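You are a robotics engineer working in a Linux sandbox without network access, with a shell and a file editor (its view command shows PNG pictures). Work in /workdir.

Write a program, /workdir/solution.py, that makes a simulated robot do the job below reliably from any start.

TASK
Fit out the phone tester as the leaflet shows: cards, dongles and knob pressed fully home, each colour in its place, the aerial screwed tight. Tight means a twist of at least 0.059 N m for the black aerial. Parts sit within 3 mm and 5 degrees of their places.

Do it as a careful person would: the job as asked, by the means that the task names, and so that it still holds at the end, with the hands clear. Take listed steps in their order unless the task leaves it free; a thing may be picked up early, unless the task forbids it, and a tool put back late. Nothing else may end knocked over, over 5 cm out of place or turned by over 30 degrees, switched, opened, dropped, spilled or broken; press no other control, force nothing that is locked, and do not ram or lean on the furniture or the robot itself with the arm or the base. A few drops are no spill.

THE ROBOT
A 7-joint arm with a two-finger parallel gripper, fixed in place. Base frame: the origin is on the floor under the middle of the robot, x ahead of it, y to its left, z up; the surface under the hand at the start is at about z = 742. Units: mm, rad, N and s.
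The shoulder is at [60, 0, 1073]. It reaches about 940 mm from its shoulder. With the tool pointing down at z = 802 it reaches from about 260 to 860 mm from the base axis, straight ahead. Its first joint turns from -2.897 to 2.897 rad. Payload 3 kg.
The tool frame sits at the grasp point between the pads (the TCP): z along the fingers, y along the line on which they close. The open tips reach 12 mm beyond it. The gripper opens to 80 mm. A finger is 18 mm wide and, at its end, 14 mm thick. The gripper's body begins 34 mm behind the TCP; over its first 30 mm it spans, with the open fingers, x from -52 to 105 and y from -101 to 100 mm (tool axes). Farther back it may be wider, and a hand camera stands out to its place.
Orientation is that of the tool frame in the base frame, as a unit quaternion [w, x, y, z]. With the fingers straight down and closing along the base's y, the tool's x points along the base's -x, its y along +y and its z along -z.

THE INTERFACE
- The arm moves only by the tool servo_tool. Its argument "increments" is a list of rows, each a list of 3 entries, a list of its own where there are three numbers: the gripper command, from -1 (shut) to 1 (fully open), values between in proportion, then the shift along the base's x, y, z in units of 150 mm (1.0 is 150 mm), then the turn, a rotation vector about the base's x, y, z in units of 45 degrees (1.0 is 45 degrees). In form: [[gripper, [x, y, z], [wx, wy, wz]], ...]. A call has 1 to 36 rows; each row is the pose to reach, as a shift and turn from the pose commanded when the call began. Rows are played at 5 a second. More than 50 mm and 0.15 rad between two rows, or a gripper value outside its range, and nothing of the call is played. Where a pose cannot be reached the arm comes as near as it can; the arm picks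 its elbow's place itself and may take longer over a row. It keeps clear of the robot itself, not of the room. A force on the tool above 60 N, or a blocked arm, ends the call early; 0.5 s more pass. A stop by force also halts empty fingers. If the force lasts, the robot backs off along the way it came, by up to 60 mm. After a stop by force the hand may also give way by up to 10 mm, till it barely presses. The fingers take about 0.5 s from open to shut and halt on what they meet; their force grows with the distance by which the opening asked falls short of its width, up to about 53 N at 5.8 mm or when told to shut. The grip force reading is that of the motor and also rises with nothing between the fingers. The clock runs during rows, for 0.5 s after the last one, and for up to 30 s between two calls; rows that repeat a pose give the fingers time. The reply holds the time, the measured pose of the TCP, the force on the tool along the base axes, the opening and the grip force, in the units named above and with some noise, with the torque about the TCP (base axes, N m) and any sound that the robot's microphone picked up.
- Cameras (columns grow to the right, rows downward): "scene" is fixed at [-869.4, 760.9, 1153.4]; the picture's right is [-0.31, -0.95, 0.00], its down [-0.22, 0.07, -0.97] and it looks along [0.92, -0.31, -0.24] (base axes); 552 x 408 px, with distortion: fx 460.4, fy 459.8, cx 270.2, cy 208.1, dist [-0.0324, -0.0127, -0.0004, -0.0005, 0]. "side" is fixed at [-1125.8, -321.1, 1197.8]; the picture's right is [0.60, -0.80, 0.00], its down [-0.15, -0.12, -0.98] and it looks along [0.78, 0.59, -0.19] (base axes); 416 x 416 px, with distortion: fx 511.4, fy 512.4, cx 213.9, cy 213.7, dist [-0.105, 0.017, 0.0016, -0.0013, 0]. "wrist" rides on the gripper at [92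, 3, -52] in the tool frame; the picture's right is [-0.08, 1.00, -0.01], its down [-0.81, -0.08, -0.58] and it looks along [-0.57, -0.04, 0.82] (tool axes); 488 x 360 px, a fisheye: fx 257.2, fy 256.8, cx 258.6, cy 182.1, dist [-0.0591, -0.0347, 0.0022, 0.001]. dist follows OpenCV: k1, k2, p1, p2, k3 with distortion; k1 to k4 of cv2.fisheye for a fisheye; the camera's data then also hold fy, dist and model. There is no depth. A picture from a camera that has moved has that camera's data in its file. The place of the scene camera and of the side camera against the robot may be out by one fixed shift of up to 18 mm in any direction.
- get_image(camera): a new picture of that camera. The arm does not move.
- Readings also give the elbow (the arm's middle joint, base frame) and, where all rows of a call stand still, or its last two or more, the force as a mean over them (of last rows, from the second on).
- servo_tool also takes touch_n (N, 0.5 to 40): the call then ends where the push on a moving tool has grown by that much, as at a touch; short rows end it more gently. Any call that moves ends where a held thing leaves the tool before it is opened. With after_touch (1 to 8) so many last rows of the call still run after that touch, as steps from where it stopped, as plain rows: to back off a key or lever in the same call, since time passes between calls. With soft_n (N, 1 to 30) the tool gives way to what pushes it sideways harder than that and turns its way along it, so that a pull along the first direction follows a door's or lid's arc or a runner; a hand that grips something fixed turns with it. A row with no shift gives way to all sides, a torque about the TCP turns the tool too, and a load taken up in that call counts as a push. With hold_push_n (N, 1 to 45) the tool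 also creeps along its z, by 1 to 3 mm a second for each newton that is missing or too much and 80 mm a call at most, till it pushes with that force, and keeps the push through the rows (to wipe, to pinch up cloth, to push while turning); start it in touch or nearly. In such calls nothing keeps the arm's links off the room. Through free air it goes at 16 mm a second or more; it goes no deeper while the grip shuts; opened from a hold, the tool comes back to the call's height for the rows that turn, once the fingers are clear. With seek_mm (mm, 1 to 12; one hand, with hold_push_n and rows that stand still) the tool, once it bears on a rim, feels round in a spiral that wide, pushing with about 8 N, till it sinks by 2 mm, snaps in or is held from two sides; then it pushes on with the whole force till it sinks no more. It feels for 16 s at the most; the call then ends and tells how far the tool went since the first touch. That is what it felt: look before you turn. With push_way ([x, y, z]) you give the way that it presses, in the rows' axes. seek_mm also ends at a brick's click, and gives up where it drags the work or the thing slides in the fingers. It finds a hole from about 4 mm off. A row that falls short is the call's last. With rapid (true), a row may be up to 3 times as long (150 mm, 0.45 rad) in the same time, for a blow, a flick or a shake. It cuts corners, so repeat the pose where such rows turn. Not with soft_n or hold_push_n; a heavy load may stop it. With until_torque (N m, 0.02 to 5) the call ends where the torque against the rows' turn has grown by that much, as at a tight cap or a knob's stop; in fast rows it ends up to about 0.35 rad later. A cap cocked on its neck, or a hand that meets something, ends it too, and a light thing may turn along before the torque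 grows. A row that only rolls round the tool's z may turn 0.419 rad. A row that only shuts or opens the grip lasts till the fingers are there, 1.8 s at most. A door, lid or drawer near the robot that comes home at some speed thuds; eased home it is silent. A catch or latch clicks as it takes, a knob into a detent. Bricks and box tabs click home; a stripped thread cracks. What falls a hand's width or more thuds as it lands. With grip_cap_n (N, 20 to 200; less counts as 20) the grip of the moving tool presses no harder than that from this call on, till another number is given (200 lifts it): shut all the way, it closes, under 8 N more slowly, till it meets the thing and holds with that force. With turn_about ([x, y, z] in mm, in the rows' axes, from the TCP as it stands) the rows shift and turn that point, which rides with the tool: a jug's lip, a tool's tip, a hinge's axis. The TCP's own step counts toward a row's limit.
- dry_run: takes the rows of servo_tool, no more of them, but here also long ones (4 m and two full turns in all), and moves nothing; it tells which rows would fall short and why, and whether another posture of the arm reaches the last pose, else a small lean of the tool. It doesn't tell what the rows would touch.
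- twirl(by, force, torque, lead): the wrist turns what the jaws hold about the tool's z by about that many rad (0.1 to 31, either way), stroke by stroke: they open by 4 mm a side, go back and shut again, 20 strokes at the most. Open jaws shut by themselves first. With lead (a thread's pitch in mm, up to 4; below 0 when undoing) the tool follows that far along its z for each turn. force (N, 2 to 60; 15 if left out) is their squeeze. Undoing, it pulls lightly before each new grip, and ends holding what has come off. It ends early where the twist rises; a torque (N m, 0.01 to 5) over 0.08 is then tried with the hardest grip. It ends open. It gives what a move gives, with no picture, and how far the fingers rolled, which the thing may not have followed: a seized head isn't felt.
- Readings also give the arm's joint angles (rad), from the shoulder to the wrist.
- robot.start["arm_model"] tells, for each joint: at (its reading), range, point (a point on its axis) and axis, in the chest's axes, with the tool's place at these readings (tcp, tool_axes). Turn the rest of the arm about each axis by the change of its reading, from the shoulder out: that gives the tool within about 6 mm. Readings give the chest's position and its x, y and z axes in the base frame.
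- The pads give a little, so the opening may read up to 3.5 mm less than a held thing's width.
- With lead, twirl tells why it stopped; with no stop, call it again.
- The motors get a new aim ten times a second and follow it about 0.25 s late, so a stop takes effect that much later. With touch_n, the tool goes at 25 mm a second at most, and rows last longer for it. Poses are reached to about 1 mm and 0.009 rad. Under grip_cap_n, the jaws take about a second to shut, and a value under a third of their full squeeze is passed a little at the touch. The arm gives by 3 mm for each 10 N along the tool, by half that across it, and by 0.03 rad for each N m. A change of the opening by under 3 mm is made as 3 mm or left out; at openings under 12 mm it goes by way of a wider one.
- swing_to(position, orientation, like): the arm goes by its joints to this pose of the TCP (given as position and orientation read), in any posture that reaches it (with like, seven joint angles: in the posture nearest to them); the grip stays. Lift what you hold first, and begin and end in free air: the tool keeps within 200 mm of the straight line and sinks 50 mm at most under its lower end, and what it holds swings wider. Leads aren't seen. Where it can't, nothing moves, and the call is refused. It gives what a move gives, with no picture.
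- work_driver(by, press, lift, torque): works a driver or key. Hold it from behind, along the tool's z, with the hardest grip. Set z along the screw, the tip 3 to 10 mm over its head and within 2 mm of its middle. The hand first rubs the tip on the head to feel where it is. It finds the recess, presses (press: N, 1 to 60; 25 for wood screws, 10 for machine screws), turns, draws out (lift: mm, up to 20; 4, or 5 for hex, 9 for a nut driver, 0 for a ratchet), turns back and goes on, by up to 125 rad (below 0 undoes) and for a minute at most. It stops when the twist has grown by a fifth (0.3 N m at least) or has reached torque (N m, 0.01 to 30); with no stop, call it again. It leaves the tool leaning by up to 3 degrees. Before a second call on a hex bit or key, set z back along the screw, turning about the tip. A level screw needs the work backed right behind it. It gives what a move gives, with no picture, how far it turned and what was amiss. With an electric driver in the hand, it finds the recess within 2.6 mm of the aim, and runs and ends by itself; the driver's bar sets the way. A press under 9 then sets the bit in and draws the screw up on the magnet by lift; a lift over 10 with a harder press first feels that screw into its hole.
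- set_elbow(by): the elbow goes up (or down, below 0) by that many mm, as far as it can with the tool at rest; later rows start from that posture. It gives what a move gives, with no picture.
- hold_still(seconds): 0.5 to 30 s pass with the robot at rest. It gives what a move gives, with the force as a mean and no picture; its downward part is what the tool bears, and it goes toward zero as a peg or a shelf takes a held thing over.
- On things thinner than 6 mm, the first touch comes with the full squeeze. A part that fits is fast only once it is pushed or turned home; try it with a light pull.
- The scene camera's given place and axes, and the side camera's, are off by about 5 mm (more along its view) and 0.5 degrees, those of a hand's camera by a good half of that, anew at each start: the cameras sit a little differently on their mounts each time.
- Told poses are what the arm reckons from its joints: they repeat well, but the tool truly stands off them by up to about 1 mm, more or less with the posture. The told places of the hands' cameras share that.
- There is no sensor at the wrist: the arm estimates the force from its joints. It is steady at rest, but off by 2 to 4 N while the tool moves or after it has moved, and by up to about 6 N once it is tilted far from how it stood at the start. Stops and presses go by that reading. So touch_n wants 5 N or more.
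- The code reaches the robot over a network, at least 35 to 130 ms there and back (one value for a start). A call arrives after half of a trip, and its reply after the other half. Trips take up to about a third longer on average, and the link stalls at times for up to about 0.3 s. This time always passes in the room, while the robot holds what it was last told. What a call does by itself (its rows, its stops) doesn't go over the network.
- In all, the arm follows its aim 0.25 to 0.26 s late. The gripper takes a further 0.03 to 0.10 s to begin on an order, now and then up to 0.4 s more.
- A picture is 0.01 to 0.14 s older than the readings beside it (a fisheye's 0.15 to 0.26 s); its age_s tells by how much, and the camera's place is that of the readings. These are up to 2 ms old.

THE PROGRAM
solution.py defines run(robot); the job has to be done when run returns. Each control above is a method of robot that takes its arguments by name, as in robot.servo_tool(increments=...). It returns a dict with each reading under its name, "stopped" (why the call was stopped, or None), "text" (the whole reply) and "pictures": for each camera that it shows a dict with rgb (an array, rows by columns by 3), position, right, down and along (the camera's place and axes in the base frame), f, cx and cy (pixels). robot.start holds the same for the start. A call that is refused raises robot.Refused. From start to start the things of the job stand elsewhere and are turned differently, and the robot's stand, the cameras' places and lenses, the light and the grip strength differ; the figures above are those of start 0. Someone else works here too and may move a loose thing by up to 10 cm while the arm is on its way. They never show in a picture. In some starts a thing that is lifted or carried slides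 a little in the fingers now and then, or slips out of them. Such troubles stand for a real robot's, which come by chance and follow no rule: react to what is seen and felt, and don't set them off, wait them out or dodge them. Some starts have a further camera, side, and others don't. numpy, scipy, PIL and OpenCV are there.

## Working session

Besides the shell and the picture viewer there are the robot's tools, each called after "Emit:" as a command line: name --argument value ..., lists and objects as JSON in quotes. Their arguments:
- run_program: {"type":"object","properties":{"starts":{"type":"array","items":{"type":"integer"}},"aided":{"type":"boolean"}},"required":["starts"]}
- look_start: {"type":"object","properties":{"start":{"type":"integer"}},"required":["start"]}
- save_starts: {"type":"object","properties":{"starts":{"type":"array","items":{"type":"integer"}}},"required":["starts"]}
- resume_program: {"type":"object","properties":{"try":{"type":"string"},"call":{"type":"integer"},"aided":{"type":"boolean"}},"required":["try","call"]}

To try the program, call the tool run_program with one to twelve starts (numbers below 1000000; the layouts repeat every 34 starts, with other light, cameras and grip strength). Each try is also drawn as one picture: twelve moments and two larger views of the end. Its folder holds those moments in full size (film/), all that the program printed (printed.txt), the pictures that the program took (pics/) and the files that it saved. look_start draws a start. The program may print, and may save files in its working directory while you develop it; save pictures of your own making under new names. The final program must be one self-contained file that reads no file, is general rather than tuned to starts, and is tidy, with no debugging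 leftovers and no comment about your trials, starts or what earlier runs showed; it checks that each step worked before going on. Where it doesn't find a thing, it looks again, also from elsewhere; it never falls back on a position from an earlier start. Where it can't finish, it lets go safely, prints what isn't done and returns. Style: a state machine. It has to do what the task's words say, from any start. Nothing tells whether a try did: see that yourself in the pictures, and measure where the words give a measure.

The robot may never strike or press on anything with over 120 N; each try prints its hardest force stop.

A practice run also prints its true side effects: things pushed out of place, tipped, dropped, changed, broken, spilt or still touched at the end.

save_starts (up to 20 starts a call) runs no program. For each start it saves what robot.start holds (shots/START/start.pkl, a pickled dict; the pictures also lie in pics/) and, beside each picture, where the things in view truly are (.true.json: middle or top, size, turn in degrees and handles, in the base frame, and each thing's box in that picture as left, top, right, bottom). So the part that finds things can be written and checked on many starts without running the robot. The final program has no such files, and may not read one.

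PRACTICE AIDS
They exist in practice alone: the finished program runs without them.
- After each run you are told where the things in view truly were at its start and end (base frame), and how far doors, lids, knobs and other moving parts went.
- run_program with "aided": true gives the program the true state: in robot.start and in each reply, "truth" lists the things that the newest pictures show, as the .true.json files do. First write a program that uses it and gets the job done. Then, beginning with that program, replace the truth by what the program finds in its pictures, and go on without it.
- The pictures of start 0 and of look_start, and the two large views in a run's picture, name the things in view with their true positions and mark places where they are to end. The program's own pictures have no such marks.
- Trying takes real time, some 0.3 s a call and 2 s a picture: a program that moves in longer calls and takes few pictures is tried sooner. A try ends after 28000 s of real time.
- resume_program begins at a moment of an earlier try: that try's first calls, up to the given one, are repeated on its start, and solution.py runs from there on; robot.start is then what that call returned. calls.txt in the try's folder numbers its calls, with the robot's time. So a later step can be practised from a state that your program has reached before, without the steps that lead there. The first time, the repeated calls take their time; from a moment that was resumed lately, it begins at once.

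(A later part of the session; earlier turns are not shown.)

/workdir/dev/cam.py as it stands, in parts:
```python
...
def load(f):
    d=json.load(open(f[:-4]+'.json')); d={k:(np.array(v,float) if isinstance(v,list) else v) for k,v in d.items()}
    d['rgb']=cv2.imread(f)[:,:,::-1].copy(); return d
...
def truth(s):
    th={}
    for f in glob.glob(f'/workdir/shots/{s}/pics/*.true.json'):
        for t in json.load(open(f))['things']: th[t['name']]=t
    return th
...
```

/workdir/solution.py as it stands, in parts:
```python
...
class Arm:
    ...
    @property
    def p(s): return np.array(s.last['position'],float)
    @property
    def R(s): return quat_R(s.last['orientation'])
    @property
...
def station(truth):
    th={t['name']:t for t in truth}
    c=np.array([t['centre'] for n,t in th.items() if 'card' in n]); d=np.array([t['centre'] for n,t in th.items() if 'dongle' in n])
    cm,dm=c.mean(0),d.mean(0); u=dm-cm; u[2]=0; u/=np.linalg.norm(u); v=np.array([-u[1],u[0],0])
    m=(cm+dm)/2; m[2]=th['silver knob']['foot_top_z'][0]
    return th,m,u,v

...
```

```bash
cd /workdir
mkdir -p src; cat > src/00_head.py <<'E'
"""Fits out the phone tester as its leaflet shows: cards, dongles, knob, aerial.

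Everything is found with the wrist camera, by fitting the outlines of simple solids to the
pictures. A state machine (class Job, at the end) takes the parts one by one, and checks each
step by sight, force, depth or sound. Units: mm, rad, N and s.
"""
import itertools
from dataclasses import dataclass, replace
from enum import Enum, auto

import cv2
import numpy as np
from scipy.optimize import linear_sum_assignment
from scipy.spatial.transform import Rotation

UP = np.array([0.0, 0.0, 1.0])
QUARTER = np.pi / 2
DEG = np.pi / 180


class Setback(Exception):
    """A step did not work out."""


E
cat > src/10_geometry.py <<'E'
# ---------------------------------------------------------------------------------------------
# Geometry
# ---------------------------------------------------------------------------------------------

def rotation(vector):
    return cv2.Rodrigues(np.array(vector, float))[0]


def rotation_vector(axes):
    return Rotation.from_matrix(axes).as_rotvec()


def wrap(angle):
    return (angle + np.pi) % (2 * np.pi) - np.pi


def length(vectors):
    return np.linalg.norm(vectors, axis=-1)


def unit(vectors):
    return vectors / (length(vectors)[..., None] + 1e-9)


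def towards(heading):
    return np.stack([np.cos(heading), np.sin(heading), np.zeros_like(heading)], axis=-1)


def bearing(vector):
    return float(np.arctan2(vector[1], vector[0]))


def swing(start, end):
    """The rotation vector of the shortest turn from one direction to another."""
    across = np.cross(start, end)
    return unit(across) * np.arctan2(length(across), np.dot(start, end))


@dataclass(frozen=True, eq=False)
class Pose:
    """A frame. Coordinates in it are nominal ones, which its scale turns into mm."""
    origin: np.ndarray
    axes: np.ndarray
    scale: float = 1.0

    @staticmethod
    def level(origin, yaw=0.0, scale=1.0):
        return Pose(np.array(origin, float), rotation(yaw * UP), scale)

    @property
    def yaw(self):
        return bearing(self.axes[:, 0])

    def world(self, points):
        return self.origin + self.scale * np.asarray(points, float) @ self.axes.T

    def local(self, points):
        return (points - self.origin) @ self.axes / self.scale

    def child(self, offset=(0, 0, 0), yaw=0.0):
        return Pose(self.world(offset), self.axes @ rotation(yaw * UP), self.scale)

    def shifted(self, shift):
        return replace(self, origin=self.origin + shift)

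    def raised(self, height):
        return self.shifted(height * UP)

    def nudged(self, step):
        """Moved by (shift, rotation vector, growth), all in its own axes."""
        return Pose(self.origin + self.axes @ step[:3], self.axes @ rotation(step[3:6]),
                    self.scale * (1 + step[6]))

    def carrying(self, inner):
        """The pose of something that is given in this frame."""
        return Pose(self.origin + self.axes @ inner.origin, self.axes @ inner.axes, inner.scale)

    def within(self, outer):
        """This pose, given in another frame."""
        return Pose((self.origin - outer.origin) @ outer.axes, outer.axes.T @ self.axes, self.scale)


@dataclass(frozen=True, eq=False)
class Edges:
    """Points on edges. tone weighs the colour step from outside to inside; zero takes any."""
    points: np.ndarray
    along: np.ndarray
    outward: np.ndarray
    tone: np.ndarray

    @staticmethod
    def of(points, along, outward, tone):
        return Edges(*(np.broadcast_to(np.asarray(column, float), np.shape(points))
                       for column in (points, along, outward, tone)))

    @staticmethod
    def line(start, end, outward, tone, spacing):
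        start, end = np.array(start, float), np.array(end, float)
        count = int(np.clip(length(end - start) / spacing, 2, 24))
        shares = np.arange(1, count + 1)[:, None] / (count + 1)
        return Edges.of(start + shares * (end - start), unit(end - start), outward, tone)

    @staticmethod
    def polygon(corners, height, tone, spacing):
        """A level polygon whose corners run anticlockwise."""
        corners = [np.array([x, y, height], float) for x, y in corners]
        return Edges.join(Edges.line(a, b, unit(np.cross(b - a, UP)), tone, spacing)
                          for a, b in zip(corners, corners[1:] + corners[:1]))

    @staticmethod
    def join(several):
        columns = zip(*((e.points, e.along, e.outward, e.tone) for e in several))
        return Edges(*(np.vstack(column) for column in columns))

    def only(self, keep):
        return Edges(self.points[keep], self.along[keep], self.outward[keep], self.tone[keep])


ANY_TONE = (0, 0, 0)
DARKER = (-0.4, -0.4, -0.2)


def rectangle(x, y, width, depth):
    return [(x + i * width / 2, y + j * depth / 2) for i, j in ((-1, -1), (1, -1), (1, 1), (-1, 1))]


class Box:
    def __init__(self, xs, ys, zs):
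        self.low, self.high = np.sort(np.array([xs, ys, zs], float), axis=1).T
        self.middle, self.half = (self.low + self.high) / 2, (self.high - self.low) / 2

    @staticmethod
    def upright(width, depth, foot, top, x=0.0, y=0.0):
        return Box((x - width / 2, x + width / 2), (y - depth / 2, y + depth / 2), (foot, top))

    def distance(self, points):
        beyond = np.abs(points - self.middle) - self.half
        return length(np.maximum(beyond, 0)) + np.minimum(beyond.max(axis=-1), 0)

    def surface(self, spacing):
        ticks = [np.linspace(a, b, int((b - a) / spacing) + 2) for a, b in zip(self.low, self.high)]
        points = np.stack(np.meshgrid(*ticks), axis=-1).reshape(-1, 3)
        return points[self.distance(points) > -1e-6]

    def hides(self, eye, points, margin):
        rays = points - eye + 1e-9
        first, second = (self.low - margin - eye) / rays, (self.high + margin - eye) / rays
        enter, leave = np.minimum(first, second).max(-1), np.maximum(first, second).min(-1)
        return (enter < leave) & (enter < 1) & (leave > 0)

    def outline(self, eye, tone=ANY_TONE, spacing=2.5):
        lines, basis = [], np.eye(3)
        for axis, i, j in itertools.product(range(3), (-1, 1), (-1, 1)):
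            one, other = i * basis[axis - 1], j * basis[axis - 2]
            middle = self.middle + (one + other) * self.half
            if ((eye - middle) @ one > 0) != ((eye - middle) @ other > 0):
                half = basis[axis] * self.half
                lines.append(Edges.line(middle - half, middle + half, one + other, tone, spacing))
        return Edges.join(lines)


class Cylinder(Box):
    """An upright cylinder, which may taper. It hides what its bounding box hides."""

    def __init__(self, radius, foot, top, top_radius=None):
        super().__init__((-radius, radius), (-radius, radius), (foot, top))
        self.ends = ((radius, foot), (top_radius or radius, top))

    def surface(self, spacing):
        ring = towards(np.arange(12) * np.pi / 6)
        foot, top = (radius * ring + height * UP for radius, height in self.ends)
        return np.linspace(foot, top, int(2 * self.half[2] / spacing) + 2).reshape(-1, 3)

    def outline(self, eye, tone=ANY_TONE, spacing=2.5):
        lines = []
        for (radius, height), face in zip(self.ends, (-1, 1)):
            ring = towards(np.arange(0, 2 * np.pi, spacing / radius))
            ring = ring[(ring @ eye > radius) != (face * (eye[2] - height) > 0)]
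            lines.append(Edges.of(radius * ring + height * UP, np.cross(UP, ring),
                                  ring + face * UP, tone))
        if length(eye[:2]) > 2 * self.half[0]:
            for side in (-1, 1):
                out = towards(bearing(eye) + side * np.arccos(self.half[0] / length(eye[:2])))
                foot, top = (radius * out + height * UP for radius, height in self.ends)
                lines.append(Edges.line(foot, top, out, tone, spacing))
        return Edges.join(lines)


@dataclass(frozen=True, eq=False)
class Body:
    """Solids at a pose."""
    pose: Pose
    solids: tuple

    def surface(self, spacing=5.0):
        return self.pose.world(np.vstack([solid.surface(spacing) for solid in self.solids]))

    def distance(self, points):
        points = self.pose.local(points)
        return self.pose.scale * np.min([solid.distance(points) for solid in self.solids], axis=0)

    def hides(self, eye, points, margin=1.5):
        eye, points = self.pose.local(eye), self.pose.local(points)
        return np.any([solid.hides(eye, points, margin) for solid in self.solids], axis=0)


def outline_of(solids, tone=ANY_TONE, spacing=2.5):
    """A function that gives the outline of these solids as an eye sees it."""
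    def outline(eye):
        lines = []
        for solid in solids:
            edges = solid.outline(eye, tone, spacing)
            for other in solids:
                if other is not solid:
                    edges = edges.only(~other.hides(eye, edges.points, 0.2))
            lines.append(edges)
        return Edges.join(lines)
    return outline


E
cat > src/20_models.py <<'E'
# ---------------------------------------------------------------------------------------------
# The things of the job at their nominal size. Each frame has its origin under the thing's middle.
# ---------------------------------------------------------------------------------------------

ROUGH_BENCH_HEIGHT = 742.0

# The tester: x runs along its rows of sockets, y from the dongles' row to the cards' row.
BOARD = 26.2
BOARD_SIZE = (192.0, 122.0)
COLUMNS = (-76.0, -40.0, -4.0, 32.0)
CARD_ROW, DONGLE_ROW = 30.0, -34.0
SHAFT, STUD = (74.0, -30.0), (74.0, 36.0)
CARD_SOCKETS = tuple(Box.upright(9.2, 37.7, BOARD, BOARD + 9.4, x, CARD_ROW) for x in COLUMNS)
USB_SOCKETS = tuple(Box.upright(11.2, 18.7, BOARD, BOARD + 10.2, x, DONGLE_ROW) for x in COLUMNS)
TESTER = (Box.upright(200, 130, 0, BOARD), Box.upright(240, 24, 0, 5),
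          Box.upright(118, 38, 0, BOARD + 9.4, -22, CARD_ROW),
          Box.upright(120, 19, 0, BOARD + 10.2, -22, DONGLE_ROW),
          Box.upright(8, 8, 0, BOARD + 16.5, *SHAFT), Box.upright(8, 8, 0, BOARD + 15, *STUD))

# The racks: y runs along the row of seats.
SEATS = (-69.0, -23.0, 23.0, 69.0)
CARD_RACK = (Box.upright(56, 184, 0, 24),)
DONGLE_RACK = (Box.upright(40, 184, 0, 18),)
AERIAL_STAND = (Cylinder(15, 0, 5),)

# The leaflet: x runs along its foot; its drawings are given on the leaning sheet.
LEAFLET_SLOPE = 60 * DEG
SHEET = (Box((-224, 224), (0, 325), (-2, 0)),)
PLAN_MIDDLE, PLAN_SCALE = (134.75, 73.5), 0.6
DARK_DRAWINGS = (rectangle(*PLAN_MIDDLE, 119.5, 78),
                 [(-99, 81), (-99, 69), (1, 23), (46, 66), (46, 78), (-55, 122)],
                 [(-212, 218), (-142, 188), (-112, 215), (-112, 223), (-177, 252)])


@dataclass(frozen=True, eq=False)
class Kind:
    """A kind of part. It stands along z, and is widest along x; a card's tab is at +x."""
    name: str
    solids: tuple
    grip_height: float   # of the grasp point over the part's foot
    widths: tuple        # between the jaws, when they close along y and along x
    rest: float          # height of its foot over the bench where it waits,
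    mouth: float         # where it first meets its place on the tester,
    home: float          # and where it is fully home
    rack: tuple = ()

    @property
    def is_round(self):
        return self.widths[0] == self.widths[1]

    @property
    def top(self):
        return self.solids[0].high[2]


CARD_BAR = Box((-19.5, 19.5), (-3.5, 3.5), (36, 46))
CARD_TAB = Box((13.5, 20.5), (-3.6, 3.6), (34, 49.3))
CARD = Kind("card", (CARD_BAR, CARD_TAB, Box.upright(38, 1.6, 9, 36), Box.upright(30, 1.6, 0, 9)),
            42.5, (7.0, 40.0), 4.0, BOARD + 9.4, BOARD + 1.0, CARD_RACK)
DONGLE = Kind("dongle", (Box.upright(17.6, 8.6, 10, 49.3), Box.upright(12, 4.5, 0, 10)),
              43.0, (9.0, 18.0), 6.5, BOARD + 10.2, BOARD + 0.8, DONGLE_RACK)
KNOB = Kind("knob", (Cylinder(11, 13.5, 16, 9.7), Cylinder(11, 0, 13.5)),
            17.5, (21.5, 21.5), 0.0, BOARD + 16.5, BOARD + 4.5)
AERIAL = Kind("aerial", (Cylinder(4.8, 34, 78, 4.4), Cylinder(6, 9, 31), Cylinder(6.8, 0, 9)),
              68.0, (8.5, 8.5), 5.0, BOARD + 15.0, BOARD + 6.0)
THREAD_START = BOARD + 8.8
THREAD_PITCH = 0.7

CARD_COLOURS = {"green": (35, 115, 55), "red": (170, 35, 45),
                "black": (35, 35, 38), "blue": (35, 75, 170)}
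DONGLE_COLOURS = {"yellow": (225, 185, 40), "orange": (230, 105, 40),
                  "white": (230, 230, 225), "purple": (115, 55, 170)}


def top_rim(box, tone, spacing):
    return Edges.polygon(rectangle(*box.middle[:2], *2 * box.half[:2]), box.high[2], tone, spacing)


def tester_outline(eye):
    """The blue board has little red in it, and more blue than its chips."""
    lines = [Edges.polygon(rectangle(0, 0, *BOARD_SIZE), BOARD, (-1, 0, 0), 9)]
    for x, slot, usb in zip(COLUMNS, CARD_SOCKETS, USB_SOCKETS):
        rim = top_rim(slot, (1, 0, 0), 3)
        lines += [rim.only(((eye - rim.points) * rim.outward).sum(axis=1) < 0),
                  top_rim(usb, (1, 0, 0), 3),
                  Edges.polygon(rectangle(x + 14.8, 3.8, 12.6, 12.5), BOARD, (1, 0, -1), 4)]
    edges = Edges.join(lines)
    covered = np.any([box.hides(eye, edges.points, 1) for box in CARD_SOCKETS + USB_SOCKETS], axis=0)
    return edges.only(~covered | (edges.points[:, 2] > BOARD + 1))


def sheet_of(leaflet):
    return replace(leaflet, axes=leaflet.axes @ rotation((LEAFLET_SLOPE, 0, 0)))


def leaflet_outline(_eye):
    flat = Edges.join(Edges.polygon(corners, 0, DARKER, 6) for corners in DARK_DRAWINGS)
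    lean = rotation((LEAFLET_SLOPE, 0, 0)).T
    return Edges(flat.points @ lean, flat.along @ lean, flat.outward @ lean, flat.tone)


def fingers(opening):
    inner = opening / 2
    steps = (((0, 14), (-6, 11.5)), ((3, 20), (-14, -6)), ((3, 26), (-36, -14)))
    return tuple(Box((-9.5, 9.5), side * (inner + np.array(ys)), zs)
                 for side in (-1, 1) for ys, zs in steps)


PALM = (Box((-22, 22), (-97, 97), (-42, -35)), Box((-32, 32), (-101, 101), (-100, -41)))
WRIST = (Box((-52, 0), (-101, 101), (-100, -45)), Box((-58, 58), (-58, 58), (-260, -100)))


E
cat > src/30_vision.py <<'E'
# ---------------------------------------------------------------------------------------------
# Pictures, and the fitting of outlines to them
# ---------------------------------------------------------------------------------------------

def tool_pose(reading):
    w, x, y, z = reading["orientation"]
    return Pose(np.array(reading["position"], float), Rotation.from_quat([x, y, z, w]).as_matrix())


def told_camera(picture):
    axes = np.array([picture["right"], picture["down"], picture["along"]], float).T
    return Pose(np.array(picture["position"], float), Rotation.from_matrix(axes).as_matrix())


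def blurred(image, sigma):
    return cv2.GaussianBlur(image, (0, 0), sigma)


def sample(image, pixels):
    """The image's values at these (column, row) places, which form a table."""
    return cv2.remap(image, np.ascontiguousarray(pixels, np.float32), None, cv2.INTER_LINEAR)


class Mount:
    """How far the wrist camera sits off its told place, as a step for Pose.nudged."""

    def __init__(self):
        self.error = np.zeros(7)


class View:
    """A picture of the wrist camera, with the hand as it stood."""

    def __init__(self, picture, tool, opening, mount):
        self.rgb = np.asarray(picture["rgb"], np.float32)
        self.told, self.tool, self.mount = told_camera(picture), tool, mount
        self.focal = np.array([picture["f"], picture.get("fy", picture["f"])])
        self.centre = np.array([picture["cx"], picture["cy"]])
        self.lens = np.append(np.asarray(picture["dist"], float)[3::-1], 1.0)
        self.hand = Body(tool, fingers(opening) + PALM)
        lit = cv2.findNonZero((blurred(self.rgb.max(axis=2), 1.5) > 30).astype(np.uint8))
        field = np.zeros(self.rgb.shape[:2], np.float32)
        if lit is not None:
            cv2.fillConvexPoly(field, cv2.convexHull(lit), 1.0)
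        self.field = cv2.erode(field, np.ones((9, 9)), borderValue=0)

    @property
    def camera(self):
        return self.told.nudged(self.mount.error)

    @property
    def eye(self):
        return self.camera.origin

    def project(self, points):
        points = self.camera.local(points)
        angle = np.arctan2(length(points[..., :2]), points[..., 2])
        radius = angle * np.polyval(self.lens, np.minimum(angle, 1.2) ** 2)
        return self.centre + self.focal * unit(points[..., :2]) * radius[..., None]

    def sees(self, points, screens=()):
        pixels = self.project(points)
        seen = sample(self.field, pixels if pixels.ndim == 3 else pixels[None]) > 0.5
        seen = seen.reshape(points.shape[:-1])
        for body in (self.hand, *screens):
            seen[seen] = ~body.hides(self.eye, points[seen])
        return seen

    def colours(self, points):
        """The colours at a list or a table of points."""
        pixels = self.project(points)
        return sample(self.rgb, pixels if pixels.ndim == 3 else pixels[None]).reshape(points.shape)


def edge_strength(step, tone):
    """How well colour steps from outside to inside agree with the tones that are expected."""
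    return np.where(tone.any(axis=-1), (step * tone).sum(axis=-1), length(step) / 1.5)


class Trace:
    """The visible part of an outline in one view, and the picture's edges next to it."""
    FAINT = 6.0

    def __init__(self, view, pose, outline, screens=()):
        edges = outline(pose.local(view.eye))
        self.view, self.edges = view, edges.only(view.sees(pose.world(edges.points), screens))
        self.pixels = self.project(pose)
        along = unit(self.project(pose, 0.2 * self.edges.along) - self.pixels)
        outward = self.project(pose, 0.2 * self.edges.outward) - self.pixels
        normals = along[:, ::-1] * (-1, 1)
        self.normals = normals * np.sign((normals * outward).sum(axis=1))[:, None]
        self.targets, self.found = self.pixels, np.zeros(len(self.pixels), bool)

    def project(self, pose, offset=0.0):
        return self.view.project(pose.world(self.edges.points + offset))

    def scores(self, pose, steps, blur):
        """How much edge the outline lies on after each of these steps."""
        thin = slice(None, None, len(self.pixels) // 120 + 1)
        slopes = np.array([self.project(pose.nudged(1e-3 * way)) - self.project(pose)
                           for way in np.eye(7)])[:, thin] / 1e-3
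        pixels = self.project(pose)[thin] + np.tensordot(steps, slopes, 1)
        image, across = blurred(self.view.rgb, blur), (blur + 0.3) * self.normals[thin]
        step = sample(image, pixels - across) - sample(image, pixels + across)
        strength = edge_strength(step, self.edges.tone[thin])
        return (strength / (np.abs(strength) + 25) * sample(self.view.field, pixels)).sum(axis=1)

    def snap(self, reach):
        """Finds the best edge within reach (px) of each point."""
        offsets = np.arange(-reach - 1, reach + 1.01, 0.25)
        lines = self.pixels[:, None] + offsets[:, None] * self.normals[:, None]
        along = (self.normals[:, ::-1] * (-1, 1))[:, None]
        profile = sum(sample(self.view.rgb, lines + k * along) for k in (-1, 0, 1)) / 3
        strength = edge_strength(profile[:, :-6] - profile[:, 6:], self.edges.tone[:, None])
        before, here, after = strength[:, :-2], strength[:, 1:-1], strength[:, 2:]
        offsets = offsets[4:-4]
        peaks = np.where((here >= before) & (here > after) & (here > self.FAINT), here, 0)
        best = np.arange(len(peaks)), (peaks / (1 + (2 * offsets / reach) ** 2)).argmax(axis=1)
        bend = np.minimum(before[best] - 2 * here[best] + after[best], -1e-6)
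        offset = offsets[best[1]] + np.clip(0.125 * (before[best] - after[best]) / bend, -0.2, 0.2)
        self.targets, self.found = self.pixels + offset[:, None] * self.normals, peaks[best] > 0
        return self

    def misses(self, pose):
        return ((self.project(pose) - self.targets) * self.normals).sum(axis=1)[self.found]


def doubt(x=0.0, y=0.0, z=0.0, roll=0.0, pitch=0.0, yaw=0.0, size=0.0):
    """How far a pose may be out, in its own axes; angles in degrees."""
    return np.array([x, y, z, roll * DEG, pitch * DEG, yaw * DEG, size])


def robust_step(misses, spread, tolerance):
    """The step that makes misses(step) small, given the spread that is expected of it."""
    ways = np.diag(spread)[spread > 0]
    amounts = np.zeros(len(ways))
    for _ in range(5):
        now = misses(amounts @ ways)
        slopes = np.array([misses(amounts @ ways + 0.01 * way) - now for way in ways]) / 0.01
        weighted = slopes * 2 / (1 + (now / tolerance) ** 2)
        amounts -= np.linalg.solve(weighted @ slopes.T + np.eye(len(ways)), weighted @ now + amounts)
    return amounts @ ways


@dataclass(eq=False)
class Fit:
    pose: Pose
    traces: list

    @property
    def support(self):
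        """The share of the visible outline that lies on edges of the pictures."""
        hits = sum((np.abs(trace.misses(self.pose)) < 1).sum() for trace in self.traces)
        return hits / max(sum(len(trace.pixels) for trace in self.traces), 15)


def traces_of(views, pose, outline, screens):
    traces = (Trace(view, pose, outline, screens) for view in views)
    return [trace for trace in traces if len(trace.pixels)]


def search(views, guess, outline, spread, screens=()):
    """The step from the guess at which the outline lies best, by a search that narrows."""
    traces = traces_of(views, guess, outline, screens)
    draws, best = np.random.default_rng(0), np.zeros((1, 7))
    for width, blur in ((2.2, 2.0), (0.7, 1.5), (0.3, 1.0), (0.12, 0.7)):
        tries = best[draws.integers(len(best), size=2500)] + draws.uniform(-width, width, (2500, 7))
        tries = np.vstack([best, tries]) * (spread > 0)
        score = sum(trace.scores(guess, tries * spread, blur) for trace in traces)
        best = tries[np.argsort(0.2 * length(tries) ** 2 - score)[:25]]
    return best[0] * spread


def fit(views, guess, outline, spread, screens=(), wide=False):
    """Fits an outline to the views. wide: the guess may be out by more than a few pixels."""
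    pose = guess.nudged(search(views, guess, outline, spread, screens)) if wide else guess
    start = pose
    for reach in (3.5, 2.5, 1.5):
        traces = [trace.snap(reach) for trace in traces_of(views, pose, outline, screens)]
        if traces:
            pose = start.nudged(robust_step(
                lambda step: np.concatenate([t.misses(start.nudged(step)) for t in traces]),
                spread, reach / 4))
    return Fit(pose, traces)


def calibrate(traces, tester, mount):
    """Corrects the camera's mount from traces of the tester, and gives the tester's pose."""
    def misses(step):
        mount.error = step[7:]
        return np.concatenate([trace.misses(tester.nudged(step[:7])) for trace in traces])

    spread = np.concatenate([doubt(20, 20, 20, yaw=5, size=0.1), doubt(1, 1, 1, 0.12, 0.12, 0.12)])
    step = robust_step(misses, spread, 0.7)
    mount.error = step[7:]
    return tester.nudged(step[:7])


class Chart:
    """A grid of points on a plane, on which views can be laid out true to scale."""

    def __init__(self, pose, half_width, half_depth, cell):
        xs, ys = (np.arange(-half, half + cell / 2, cell) for half in (half_width, half_depth))
        self.pose, self.cell = pose, cell
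        self.points = pose.world(np.stack([*np.meshgrid(xs, ys), np.zeros((len(ys), len(xs)))], -1))

    def stencil(self, patches, yaw, size):
        """Draws (corners, value) patches about their origin; gives the drawing and its extent."""
        turn = size * rotation(yaw * UP)[:2, :2] / self.cell
        outlines = [np.array(corners) @ turn.T for corners, _ in patches]
        half = np.ceil(np.abs(np.vstack(outlines)).max(axis=0)).astype(int) + 1
        drawing, extent = np.zeros((2, *(2 * half[::-1] + 1)), np.float32)
        for corners, (_, value) in zip(outlines, patches):
            corners = [np.round(16 * (corners + half)).astype(np.int32)]
            cv2.fillPoly(drawing, corners, float(value), shift=4)
            cv2.fillPoly(extent, corners, 1.0, shift=4)
        return drawing, extent

    def likeness(self, image, seen, patches, yaw=0.0, size=1.0):
        """The correlation of the seen image with the patches, placed at each point."""
        def summed(values, weights):
            return cv2.filter2D(values, -1, weights, borderType=cv2.BORDER_CONSTANT)

        drawing, extent = self.stencil(patches, yaw, size)
        seen = seen.astype(np.float32)
        image = image.astype(np.float32) * seen
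        count = np.maximum(summed(seen, extent), 1)
        mean, drawn = summed(image, extent) / count, summed(seen, drawing) / count
        variance = np.maximum(summed(image ** 2, extent) / count - mean ** 2, 0) + 50
        drawn_variance = np.maximum(summed(seen, drawing ** 2) / count - drawn ** 2, 0) + 0.01
        match = (summed(image, drawing) / count - mean * drawn) / np.sqrt(variance * drawn_variance)
        return match * np.minimum(1.25 * count / extent.sum(), 1)

    def peak(self, scores, yaw=0.0, size=1.0):
        """The best score and the level pose that it stands for."""
        cell = np.unravel_index(scores.argmax(), scores.shape)
        return scores[cell], Pose.level(self.points[cell], self.pose.yaw + yaw, self.pose.scale * size)


def best_of(scored):
    return max(scored, key=lambda entry: entry[0])


E
cat > src/40_finders.py <<'E'
# ---------------------------------------------------------------------------------------------
# Finding the things
# ---------------------------------------------------------------------------------------------

def spot_tester(view):
    """A rough pose of the tester, a dark board with two rows of pale sockets, or None."""
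    camera = view.camera
    level = ROUGH_BENCH_HEIGHT + BOARD + 5
    middle = camera.origin + camera.axes[:, 2] * (level - camera.origin[2]) / camera.axes[2, 2]
    chart = Chart(Pose.level(middle), 510, 510, 3)
    red, seen = blurred(view.colours(chart.points)[..., 0], 0.9), view.sees(chart.points)
    case = [(rectangle(0, 0, 235, 165), 1), (rectangle(0, 0, *BOARD_SIZE), 0)]
    sockets = [(rectangle(0, 0, 176, 108), 0)] + [
        (rectangle(*box.middle[:2], *2 * box.half[:2]), 1) for box in CARD_SOCKETS + USB_SOCKETS]
    _, rough = best_of(chart.peak(chart.likeness(red, seen, case, yaw) / 2
                                  + chart.likeness(red, seen, sockets, yaw), yaw)
                       for yaw in np.arange(0, 360, 7.5) * DEG)
    found = fit([view], rough.raised(-BOARD - 5), tester_outline,
                doubt(6, 6, 5, yaw=3, size=0.05), wide=True)
    return found.pose if found.support > 0.5 else None


def find_rack(views, tester, solids, screens):
    """The fit of a dark block of this shape on the bench."""
    width, depth, height = 2 * solids[0].half
    patches = [(rectangle(0, 0, width + 24, depth + 24), 1), (rectangle(0, 0, width, depth), 0)]
    chart = Chart(tester.child((0, 0, height - 4)), 360, 240, 3)
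    seen = np.array([view.sees(chart.points, screens) for view in views])
    shades = np.array([view.colours(chart.points).min(axis=2) for view in views])
    palest = (shades * seen).max(axis=0)
    _, rough = best_of(chart.peak(chart.likeness(palest, seen.any(axis=0), patches, yaw), yaw)
                       for yaw in np.arange(-90, 90, 6) * DEG)
    return fit(views, rough.child((0, 0, 4 - height)), outline_of(solids, DARKER, 5),
               doubt(4, 4, 0.3, yaw=2), screens, wide=True)


def find_leaflet(views, tester, screens):
    """The fit of the leaflet, which stands behind the tester, by its dark drawings."""
    patches = [(rectangle(0, 145, 440, 270), 1)] + [(corners, 0) for corners in DARK_DRAWINGS]
    scored = []
    for back, yaw in itertools.product(range(60, 261, 25), np.arange(-24, 25, 8) * DEG):
        stand = replace(tester, scale=1.0).child((0, back, 0), yaw)
        chart = Chart(sheet_of(stand).child((0, 138, 0)), 420, 156, 6)
        shade = views[0].colours(chart.points).mean(axis=2)
        seen = views[0].sees(chart.points, screens)
        on_bench = np.abs(chart.points[..., 2] - tester.origin[2]) < 16
        for size in (0.85, 0.93, 1.01, 1.09):
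            score, pose = chart.peak(chart.likeness(shade, seen, patches, 0, size) * on_bench, 0, size)
            scored.append((score, pose))
    pose = best_of(scored)[1]
    eye = views[0].eye
    stretch = (tester.origin[2] - eye[2]) / (pose.origin[2] - eye[2])
    pose = Pose(eye + stretch * (pose.origin - eye), pose.axes, pose.scale * stretch)
    return fit(views, pose, leaflet_outline, doubt(5, 5, 1, yaw=3, size=0.03), screens, wide=True)


def lattice(xs, ys, zs):
    """Points that fill a block, given by its extent along each axis."""
    ticks = [np.unique(np.linspace(np.min(span), np.max(span), 5)) for span in (xs, ys, zs)]
    return np.stack(np.meshgrid(*ticks), axis=-1).reshape(-1, 3)


def colour_at(views, points, screens=()):
    colours = np.vstack([view.colours(points)[view.sees(points, screens)] for view in views])
    if len(colours) < 5:
        raise Setback("a colour could not be seen")
    return np.median(colours, axis=0)


def name_colours(colours, white, palette):
    """Gives each colour its own name from the palette."""
    def features(rgb):
        logs = np.log(np.array(rgb, float) + 15)
        brightness = logs.mean(axis=1, keepdims=True)
        return np.hstack([logs - brightness, 0.5 * (brightness - brightness.mean())])

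    cost = length(features(235 * np.array(colours) / white)[:, None]
                  - features(list(palette.values()))) ** 2
    rows, names = linear_sum_assignment(cost)
    if cost[rows, names].sum() > 0.55 * cost.mean() * len(rows):
        raise Setback("the colours could not be told apart")
    return [list(palette)[name] for name in names]


def tab_turn(views, card, height, screens=()):
    """0 if the white tab is at the +x end of this card's top, else half a turn."""
    ends = [colour_at(views, card.child(yaw=turn).world(lattice((15.5, 18.5), (-1.5, 1.5), height)),
                      screens).min() for turn in (0, np.pi)]
    return 0.0 if ends[0] > ends[1] else np.pi


def read_plan(view, leaflet):
    """From the leaflet's view from above: the paper's white, (colour, turn) of the card in each
    column, and the colour of the dongle in each column."""
    sheet = sheet_of(leaflet)
    plan = replace(sheet.child((*PLAN_MIDDLE, 0)), scale=sheet.scale * PLAN_SCALE)
    border = Edges.polygon(rectangle(0, 0, 199, 130), 0, DARKER, 8)
    found = fit([view], plan, lambda _eye: border, doubt(2, 2, 2, yaw=0.5), wide=True)
    if found.support < 0.6:
        raise Setback("the leaflet's view from above was not found")
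    plan = found.pose
    white = colour_at([view], plan.world(lattice((-80, 80), (-88, -74), 0)))
    cards = [plan.child((x, CARD_ROW, 0), QUARTER) for x in COLUMNS]
    bars = [colour_at([view], card.world(lattice((-10, 10), (-1, 1), 0))) for card in cards]
    caps = [colour_at([view], plan.child((x, DONGLE_ROW, 0)).world(lattice((-2, 2), (-5, 5), 0)))
            for x in COLUMNS]
    turns = [QUARTER + tab_turn([view], card, 0) for card in cards]
    return (white, list(zip(name_colours(bars, white, CARD_COLOURS), turns)),
            name_colours(caps, white, DONGLE_COLOURS))


E
cat > dev/build.sh <<'E'
#!/bin/bash
cd /workdir; cat src/*.py > dev/sol.py; cat src/*.py $1 > solution.py; python3 -c "import ast;ast.parse(open('/workdir/solution.py').read())"
E
chmod +x dev/build.sh; dev/build.sh
cat > dev/t5.py <<'E'
from sol import *; import pickle,time; from cam import truth; from base import station
for s in range(34):
    st=pickle.load(open(f'/workdir/shots/{s}/start.pkl','rb')); th,m,u,v=station(truth(s).values()); T=m+5*u+20*v
    V=View(st['pictures']['wrist'],tool_pose(st),st['width'],Mount()); t=time.time(); p=spot_tester(V)
    vis=V.sees(T+26*UP+lattice((-90,90),(-55,55),0)@np.array([u,v,UP])).mean()
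    print(s,vis,None if p is None else ((p.origin-T).round(),round(wrap(p.yaw-bearing(u))/DEG,1),round(p.scale/th['black aerial']['size'][2]*78,2),round(fit([V],p,tester_outline,doubt(1,1,1)).support,2)),round(time.time()-t,1))
E
cd dev; python3 t5.py | sed 's/np.float64//g'
```

```text
0 0.32 None 3.9
1 1.0 (array([  1., -15.,   7.]), -0.3, (0.98), (0.98)) 3.8
2 1.0 (array([-41.,  24.,   3.]), -0.9, (1.0), (0.68)) 3.8
3 0.92 (array([-43.,  -4.,   4.]), 0.0, (0.97), (0.73)) 3.4
4 1.0 (array([-3., -1.,  2.]), 0.0, (1.0), (0.98)) 3.7
5 0.64 None 3.8
6 1.0 (array([ 4.,  2., -3.]), 0.1, (1.0), (1.0)) 3.8
7 0.76 (array([-31.,  -3.,  -6.]), 0.2, (1.02), (0.8)) 3.7
8 1.0 (array([-7., -2.,  3.]), -0.3, (0.99), (0.98)) 3.8
9 1.0 (array([ 3., -0., -4.]), -0.2, (1.02), (1.0)) 3.8
10 1.0 (array([ 0., -1., -2.]), -0.4, (1.0), (0.97)) 3.7
11 1.0 (array([-6., -1.,  5.]), -0.3, (0.99), (0.94)) 3.9
12 1.0 (array([-14.,   2.,   8.]), -0.3, (0.98), (0.92)) 3.9
13 1.0 (array([-2., -1., -0.]), -0.4, (1.0), (1.0)) 3.3
14 1.0 (array([-3.,  3.,  0.]), 0.0, (1.0), (0.97)) 3.9
15 1.0 (array([-2., -7., 10.]), -0.4, (0.96), (1.0)) 4.0
16 1.0 (array([-6., -3.,  5.]), -0.8, (0.99), (1.0)) 3.9
17 0.32 None 3.9
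18 0.2 None 4.0
19 1.0 (array([-0.,  2., -7.]), -0.2, (1.01), (1.0)) 3.9
20 1.0 (array([-1., -2.,  3.]), -0.7, (1.0), (0.98)) 3.8
21 0.44 None 3.9
22 0.76 (array([ 36., -10.,   5.]), 0.1, (0.99), (0.68)) 3.7
23 1.0 (array([-18.,  -4.,   7.]), -0.3, (0.96), (1.0)) 3.6
24 0.76 (array([-35.,  -0.,  -2.]), 0.1, (1.01), (0.74)) 4.0
25 1.0 (array([-38.,   1.,  -2.]), -0.8, (1.0), (0.79)) 3.9
26 1.0 (array([-32.,   6.,  -5.]), -0.1, (1.0), (0.71)) 3.8
27 1.0 (array([ 2.,  2., -1.]), -0.5, (1.0), (1.0)) 3.9
28 1.0 (array([-2.,  1., -4.]), -0.5, (1.0), (1.0)) 3.9
29 0.36 None 3.7
30 1.0 (array([-4., -2.,  2.]), -0.5, (0.98), (0.95)) 3.7
31 1.0 (array([-2., -7.,  3.]), -0.5, (0.99), (0.92)) 3.6
32 1.0 (array([-11.,  -5.,   7.]), -0.5, (0.97), (1.0)) 3.7
33 1.0 (array([-5.,  2.,  3.]), -0.1, (1.0), (0.95)) 3.5
```

```bash
cd /workdir && ls -la . src dev && wc -l src/*
```

```text
.:
total 88
drwxr-xr-x  9 agent agent  4096 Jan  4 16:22 .
drwxr-xr-x 22 root  root   4096 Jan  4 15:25 ..
drwxr-xr-x  2 agent agent  4096 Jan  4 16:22 dev
-rw-r--r--  1 agent agent   519 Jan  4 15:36 mont.py
drwxr-xr-x  2 agent agent  4096 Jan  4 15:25 pics
drwxr-xr-x 16 agent agent  4096 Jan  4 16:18 runs
drwxr-xr-x 39 agent agent  4096 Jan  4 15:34 shots
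-rw-r--r--  1 agent agent 31381 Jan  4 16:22 solution.py
drwxr-xr-x  2 agent agent  4096 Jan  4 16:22 src
drwxr-xr-x  3 agent agent  4096 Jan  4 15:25 start0
-rw-r--r--  1 agent agent   553 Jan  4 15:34 summ.py
-rw-r--r--  1 agent agent  1352 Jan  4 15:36 summ2.py
drwxr-xr-x  2 agent agent  4096 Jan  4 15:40 v

dev:
total 104
drwxr-xr-x 2 agent agent  4096 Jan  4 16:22 .
drwxr-xr-x 9 agent agent  4096 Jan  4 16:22 ..
-rw-r--r-- 1 agent agent  2127 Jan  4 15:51 base.py
-rwxr-xr-x 1 agent agent   154 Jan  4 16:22 build.sh
-rw-r--r-- 1 agent agent   268 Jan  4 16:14 cal20.pkl
-rw-r--r-- 1 agent agent   268 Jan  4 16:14 cal22.pkl
-rw-r--r-- 1 agent agent   268 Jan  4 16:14 cal3.pkl
-rw-r--r-- 1 agent agent   268 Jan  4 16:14 cal8.pkl
-rw-r--r-- 1 agent agent  1765 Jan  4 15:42 cam.py
-rw-r--r-- 1 agent agent  4633 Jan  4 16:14 fit0.py
-rw-r--r-- 1 agent agent  1159 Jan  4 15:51 mkexp.py
-rw-r--r-- 1 agent agent   601 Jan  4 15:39 sheet.py
-rw-r--r-- 1 agent agent 31381 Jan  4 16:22 sol.py
-rw-r--r-- 1 agent agent   269 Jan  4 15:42 t1.py
-rw-r--r-- 1 agent agent   351 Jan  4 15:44 t2.py
-rw-r--r-- 1 agent agent   748 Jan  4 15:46 t3.py
-rw-r--r-- 1 agent agent  1272 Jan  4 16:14 t4.py
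-rw-r--r-- 1 agent agent   631 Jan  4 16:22 t5.py

src:
total 52
drwxr-xr-x 2 agent agent  4096 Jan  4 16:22 .
drwxr-xr-x 9 agent agent  4096 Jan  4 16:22 ..
-rw-r--r-- 1 agent agent   682 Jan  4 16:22 00_head.py
-rw-r--r-- 1 agent agent  8334 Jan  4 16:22 10_geometry.py
-rw-r--r-- 1 agent agent  5080 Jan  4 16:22 20_models.py
-rw-r--r-- 1 agent agent 11380 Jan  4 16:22 30_vision.py
-rw-r--r-- 1 agent agent  5905 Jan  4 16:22 40_finders.py
   24 src/00_head.py
  220 src/10_geometry.py
  112 src/20_models.py
  243 src/30_vision.py
  111 src/40_finders.py
  710 total
```

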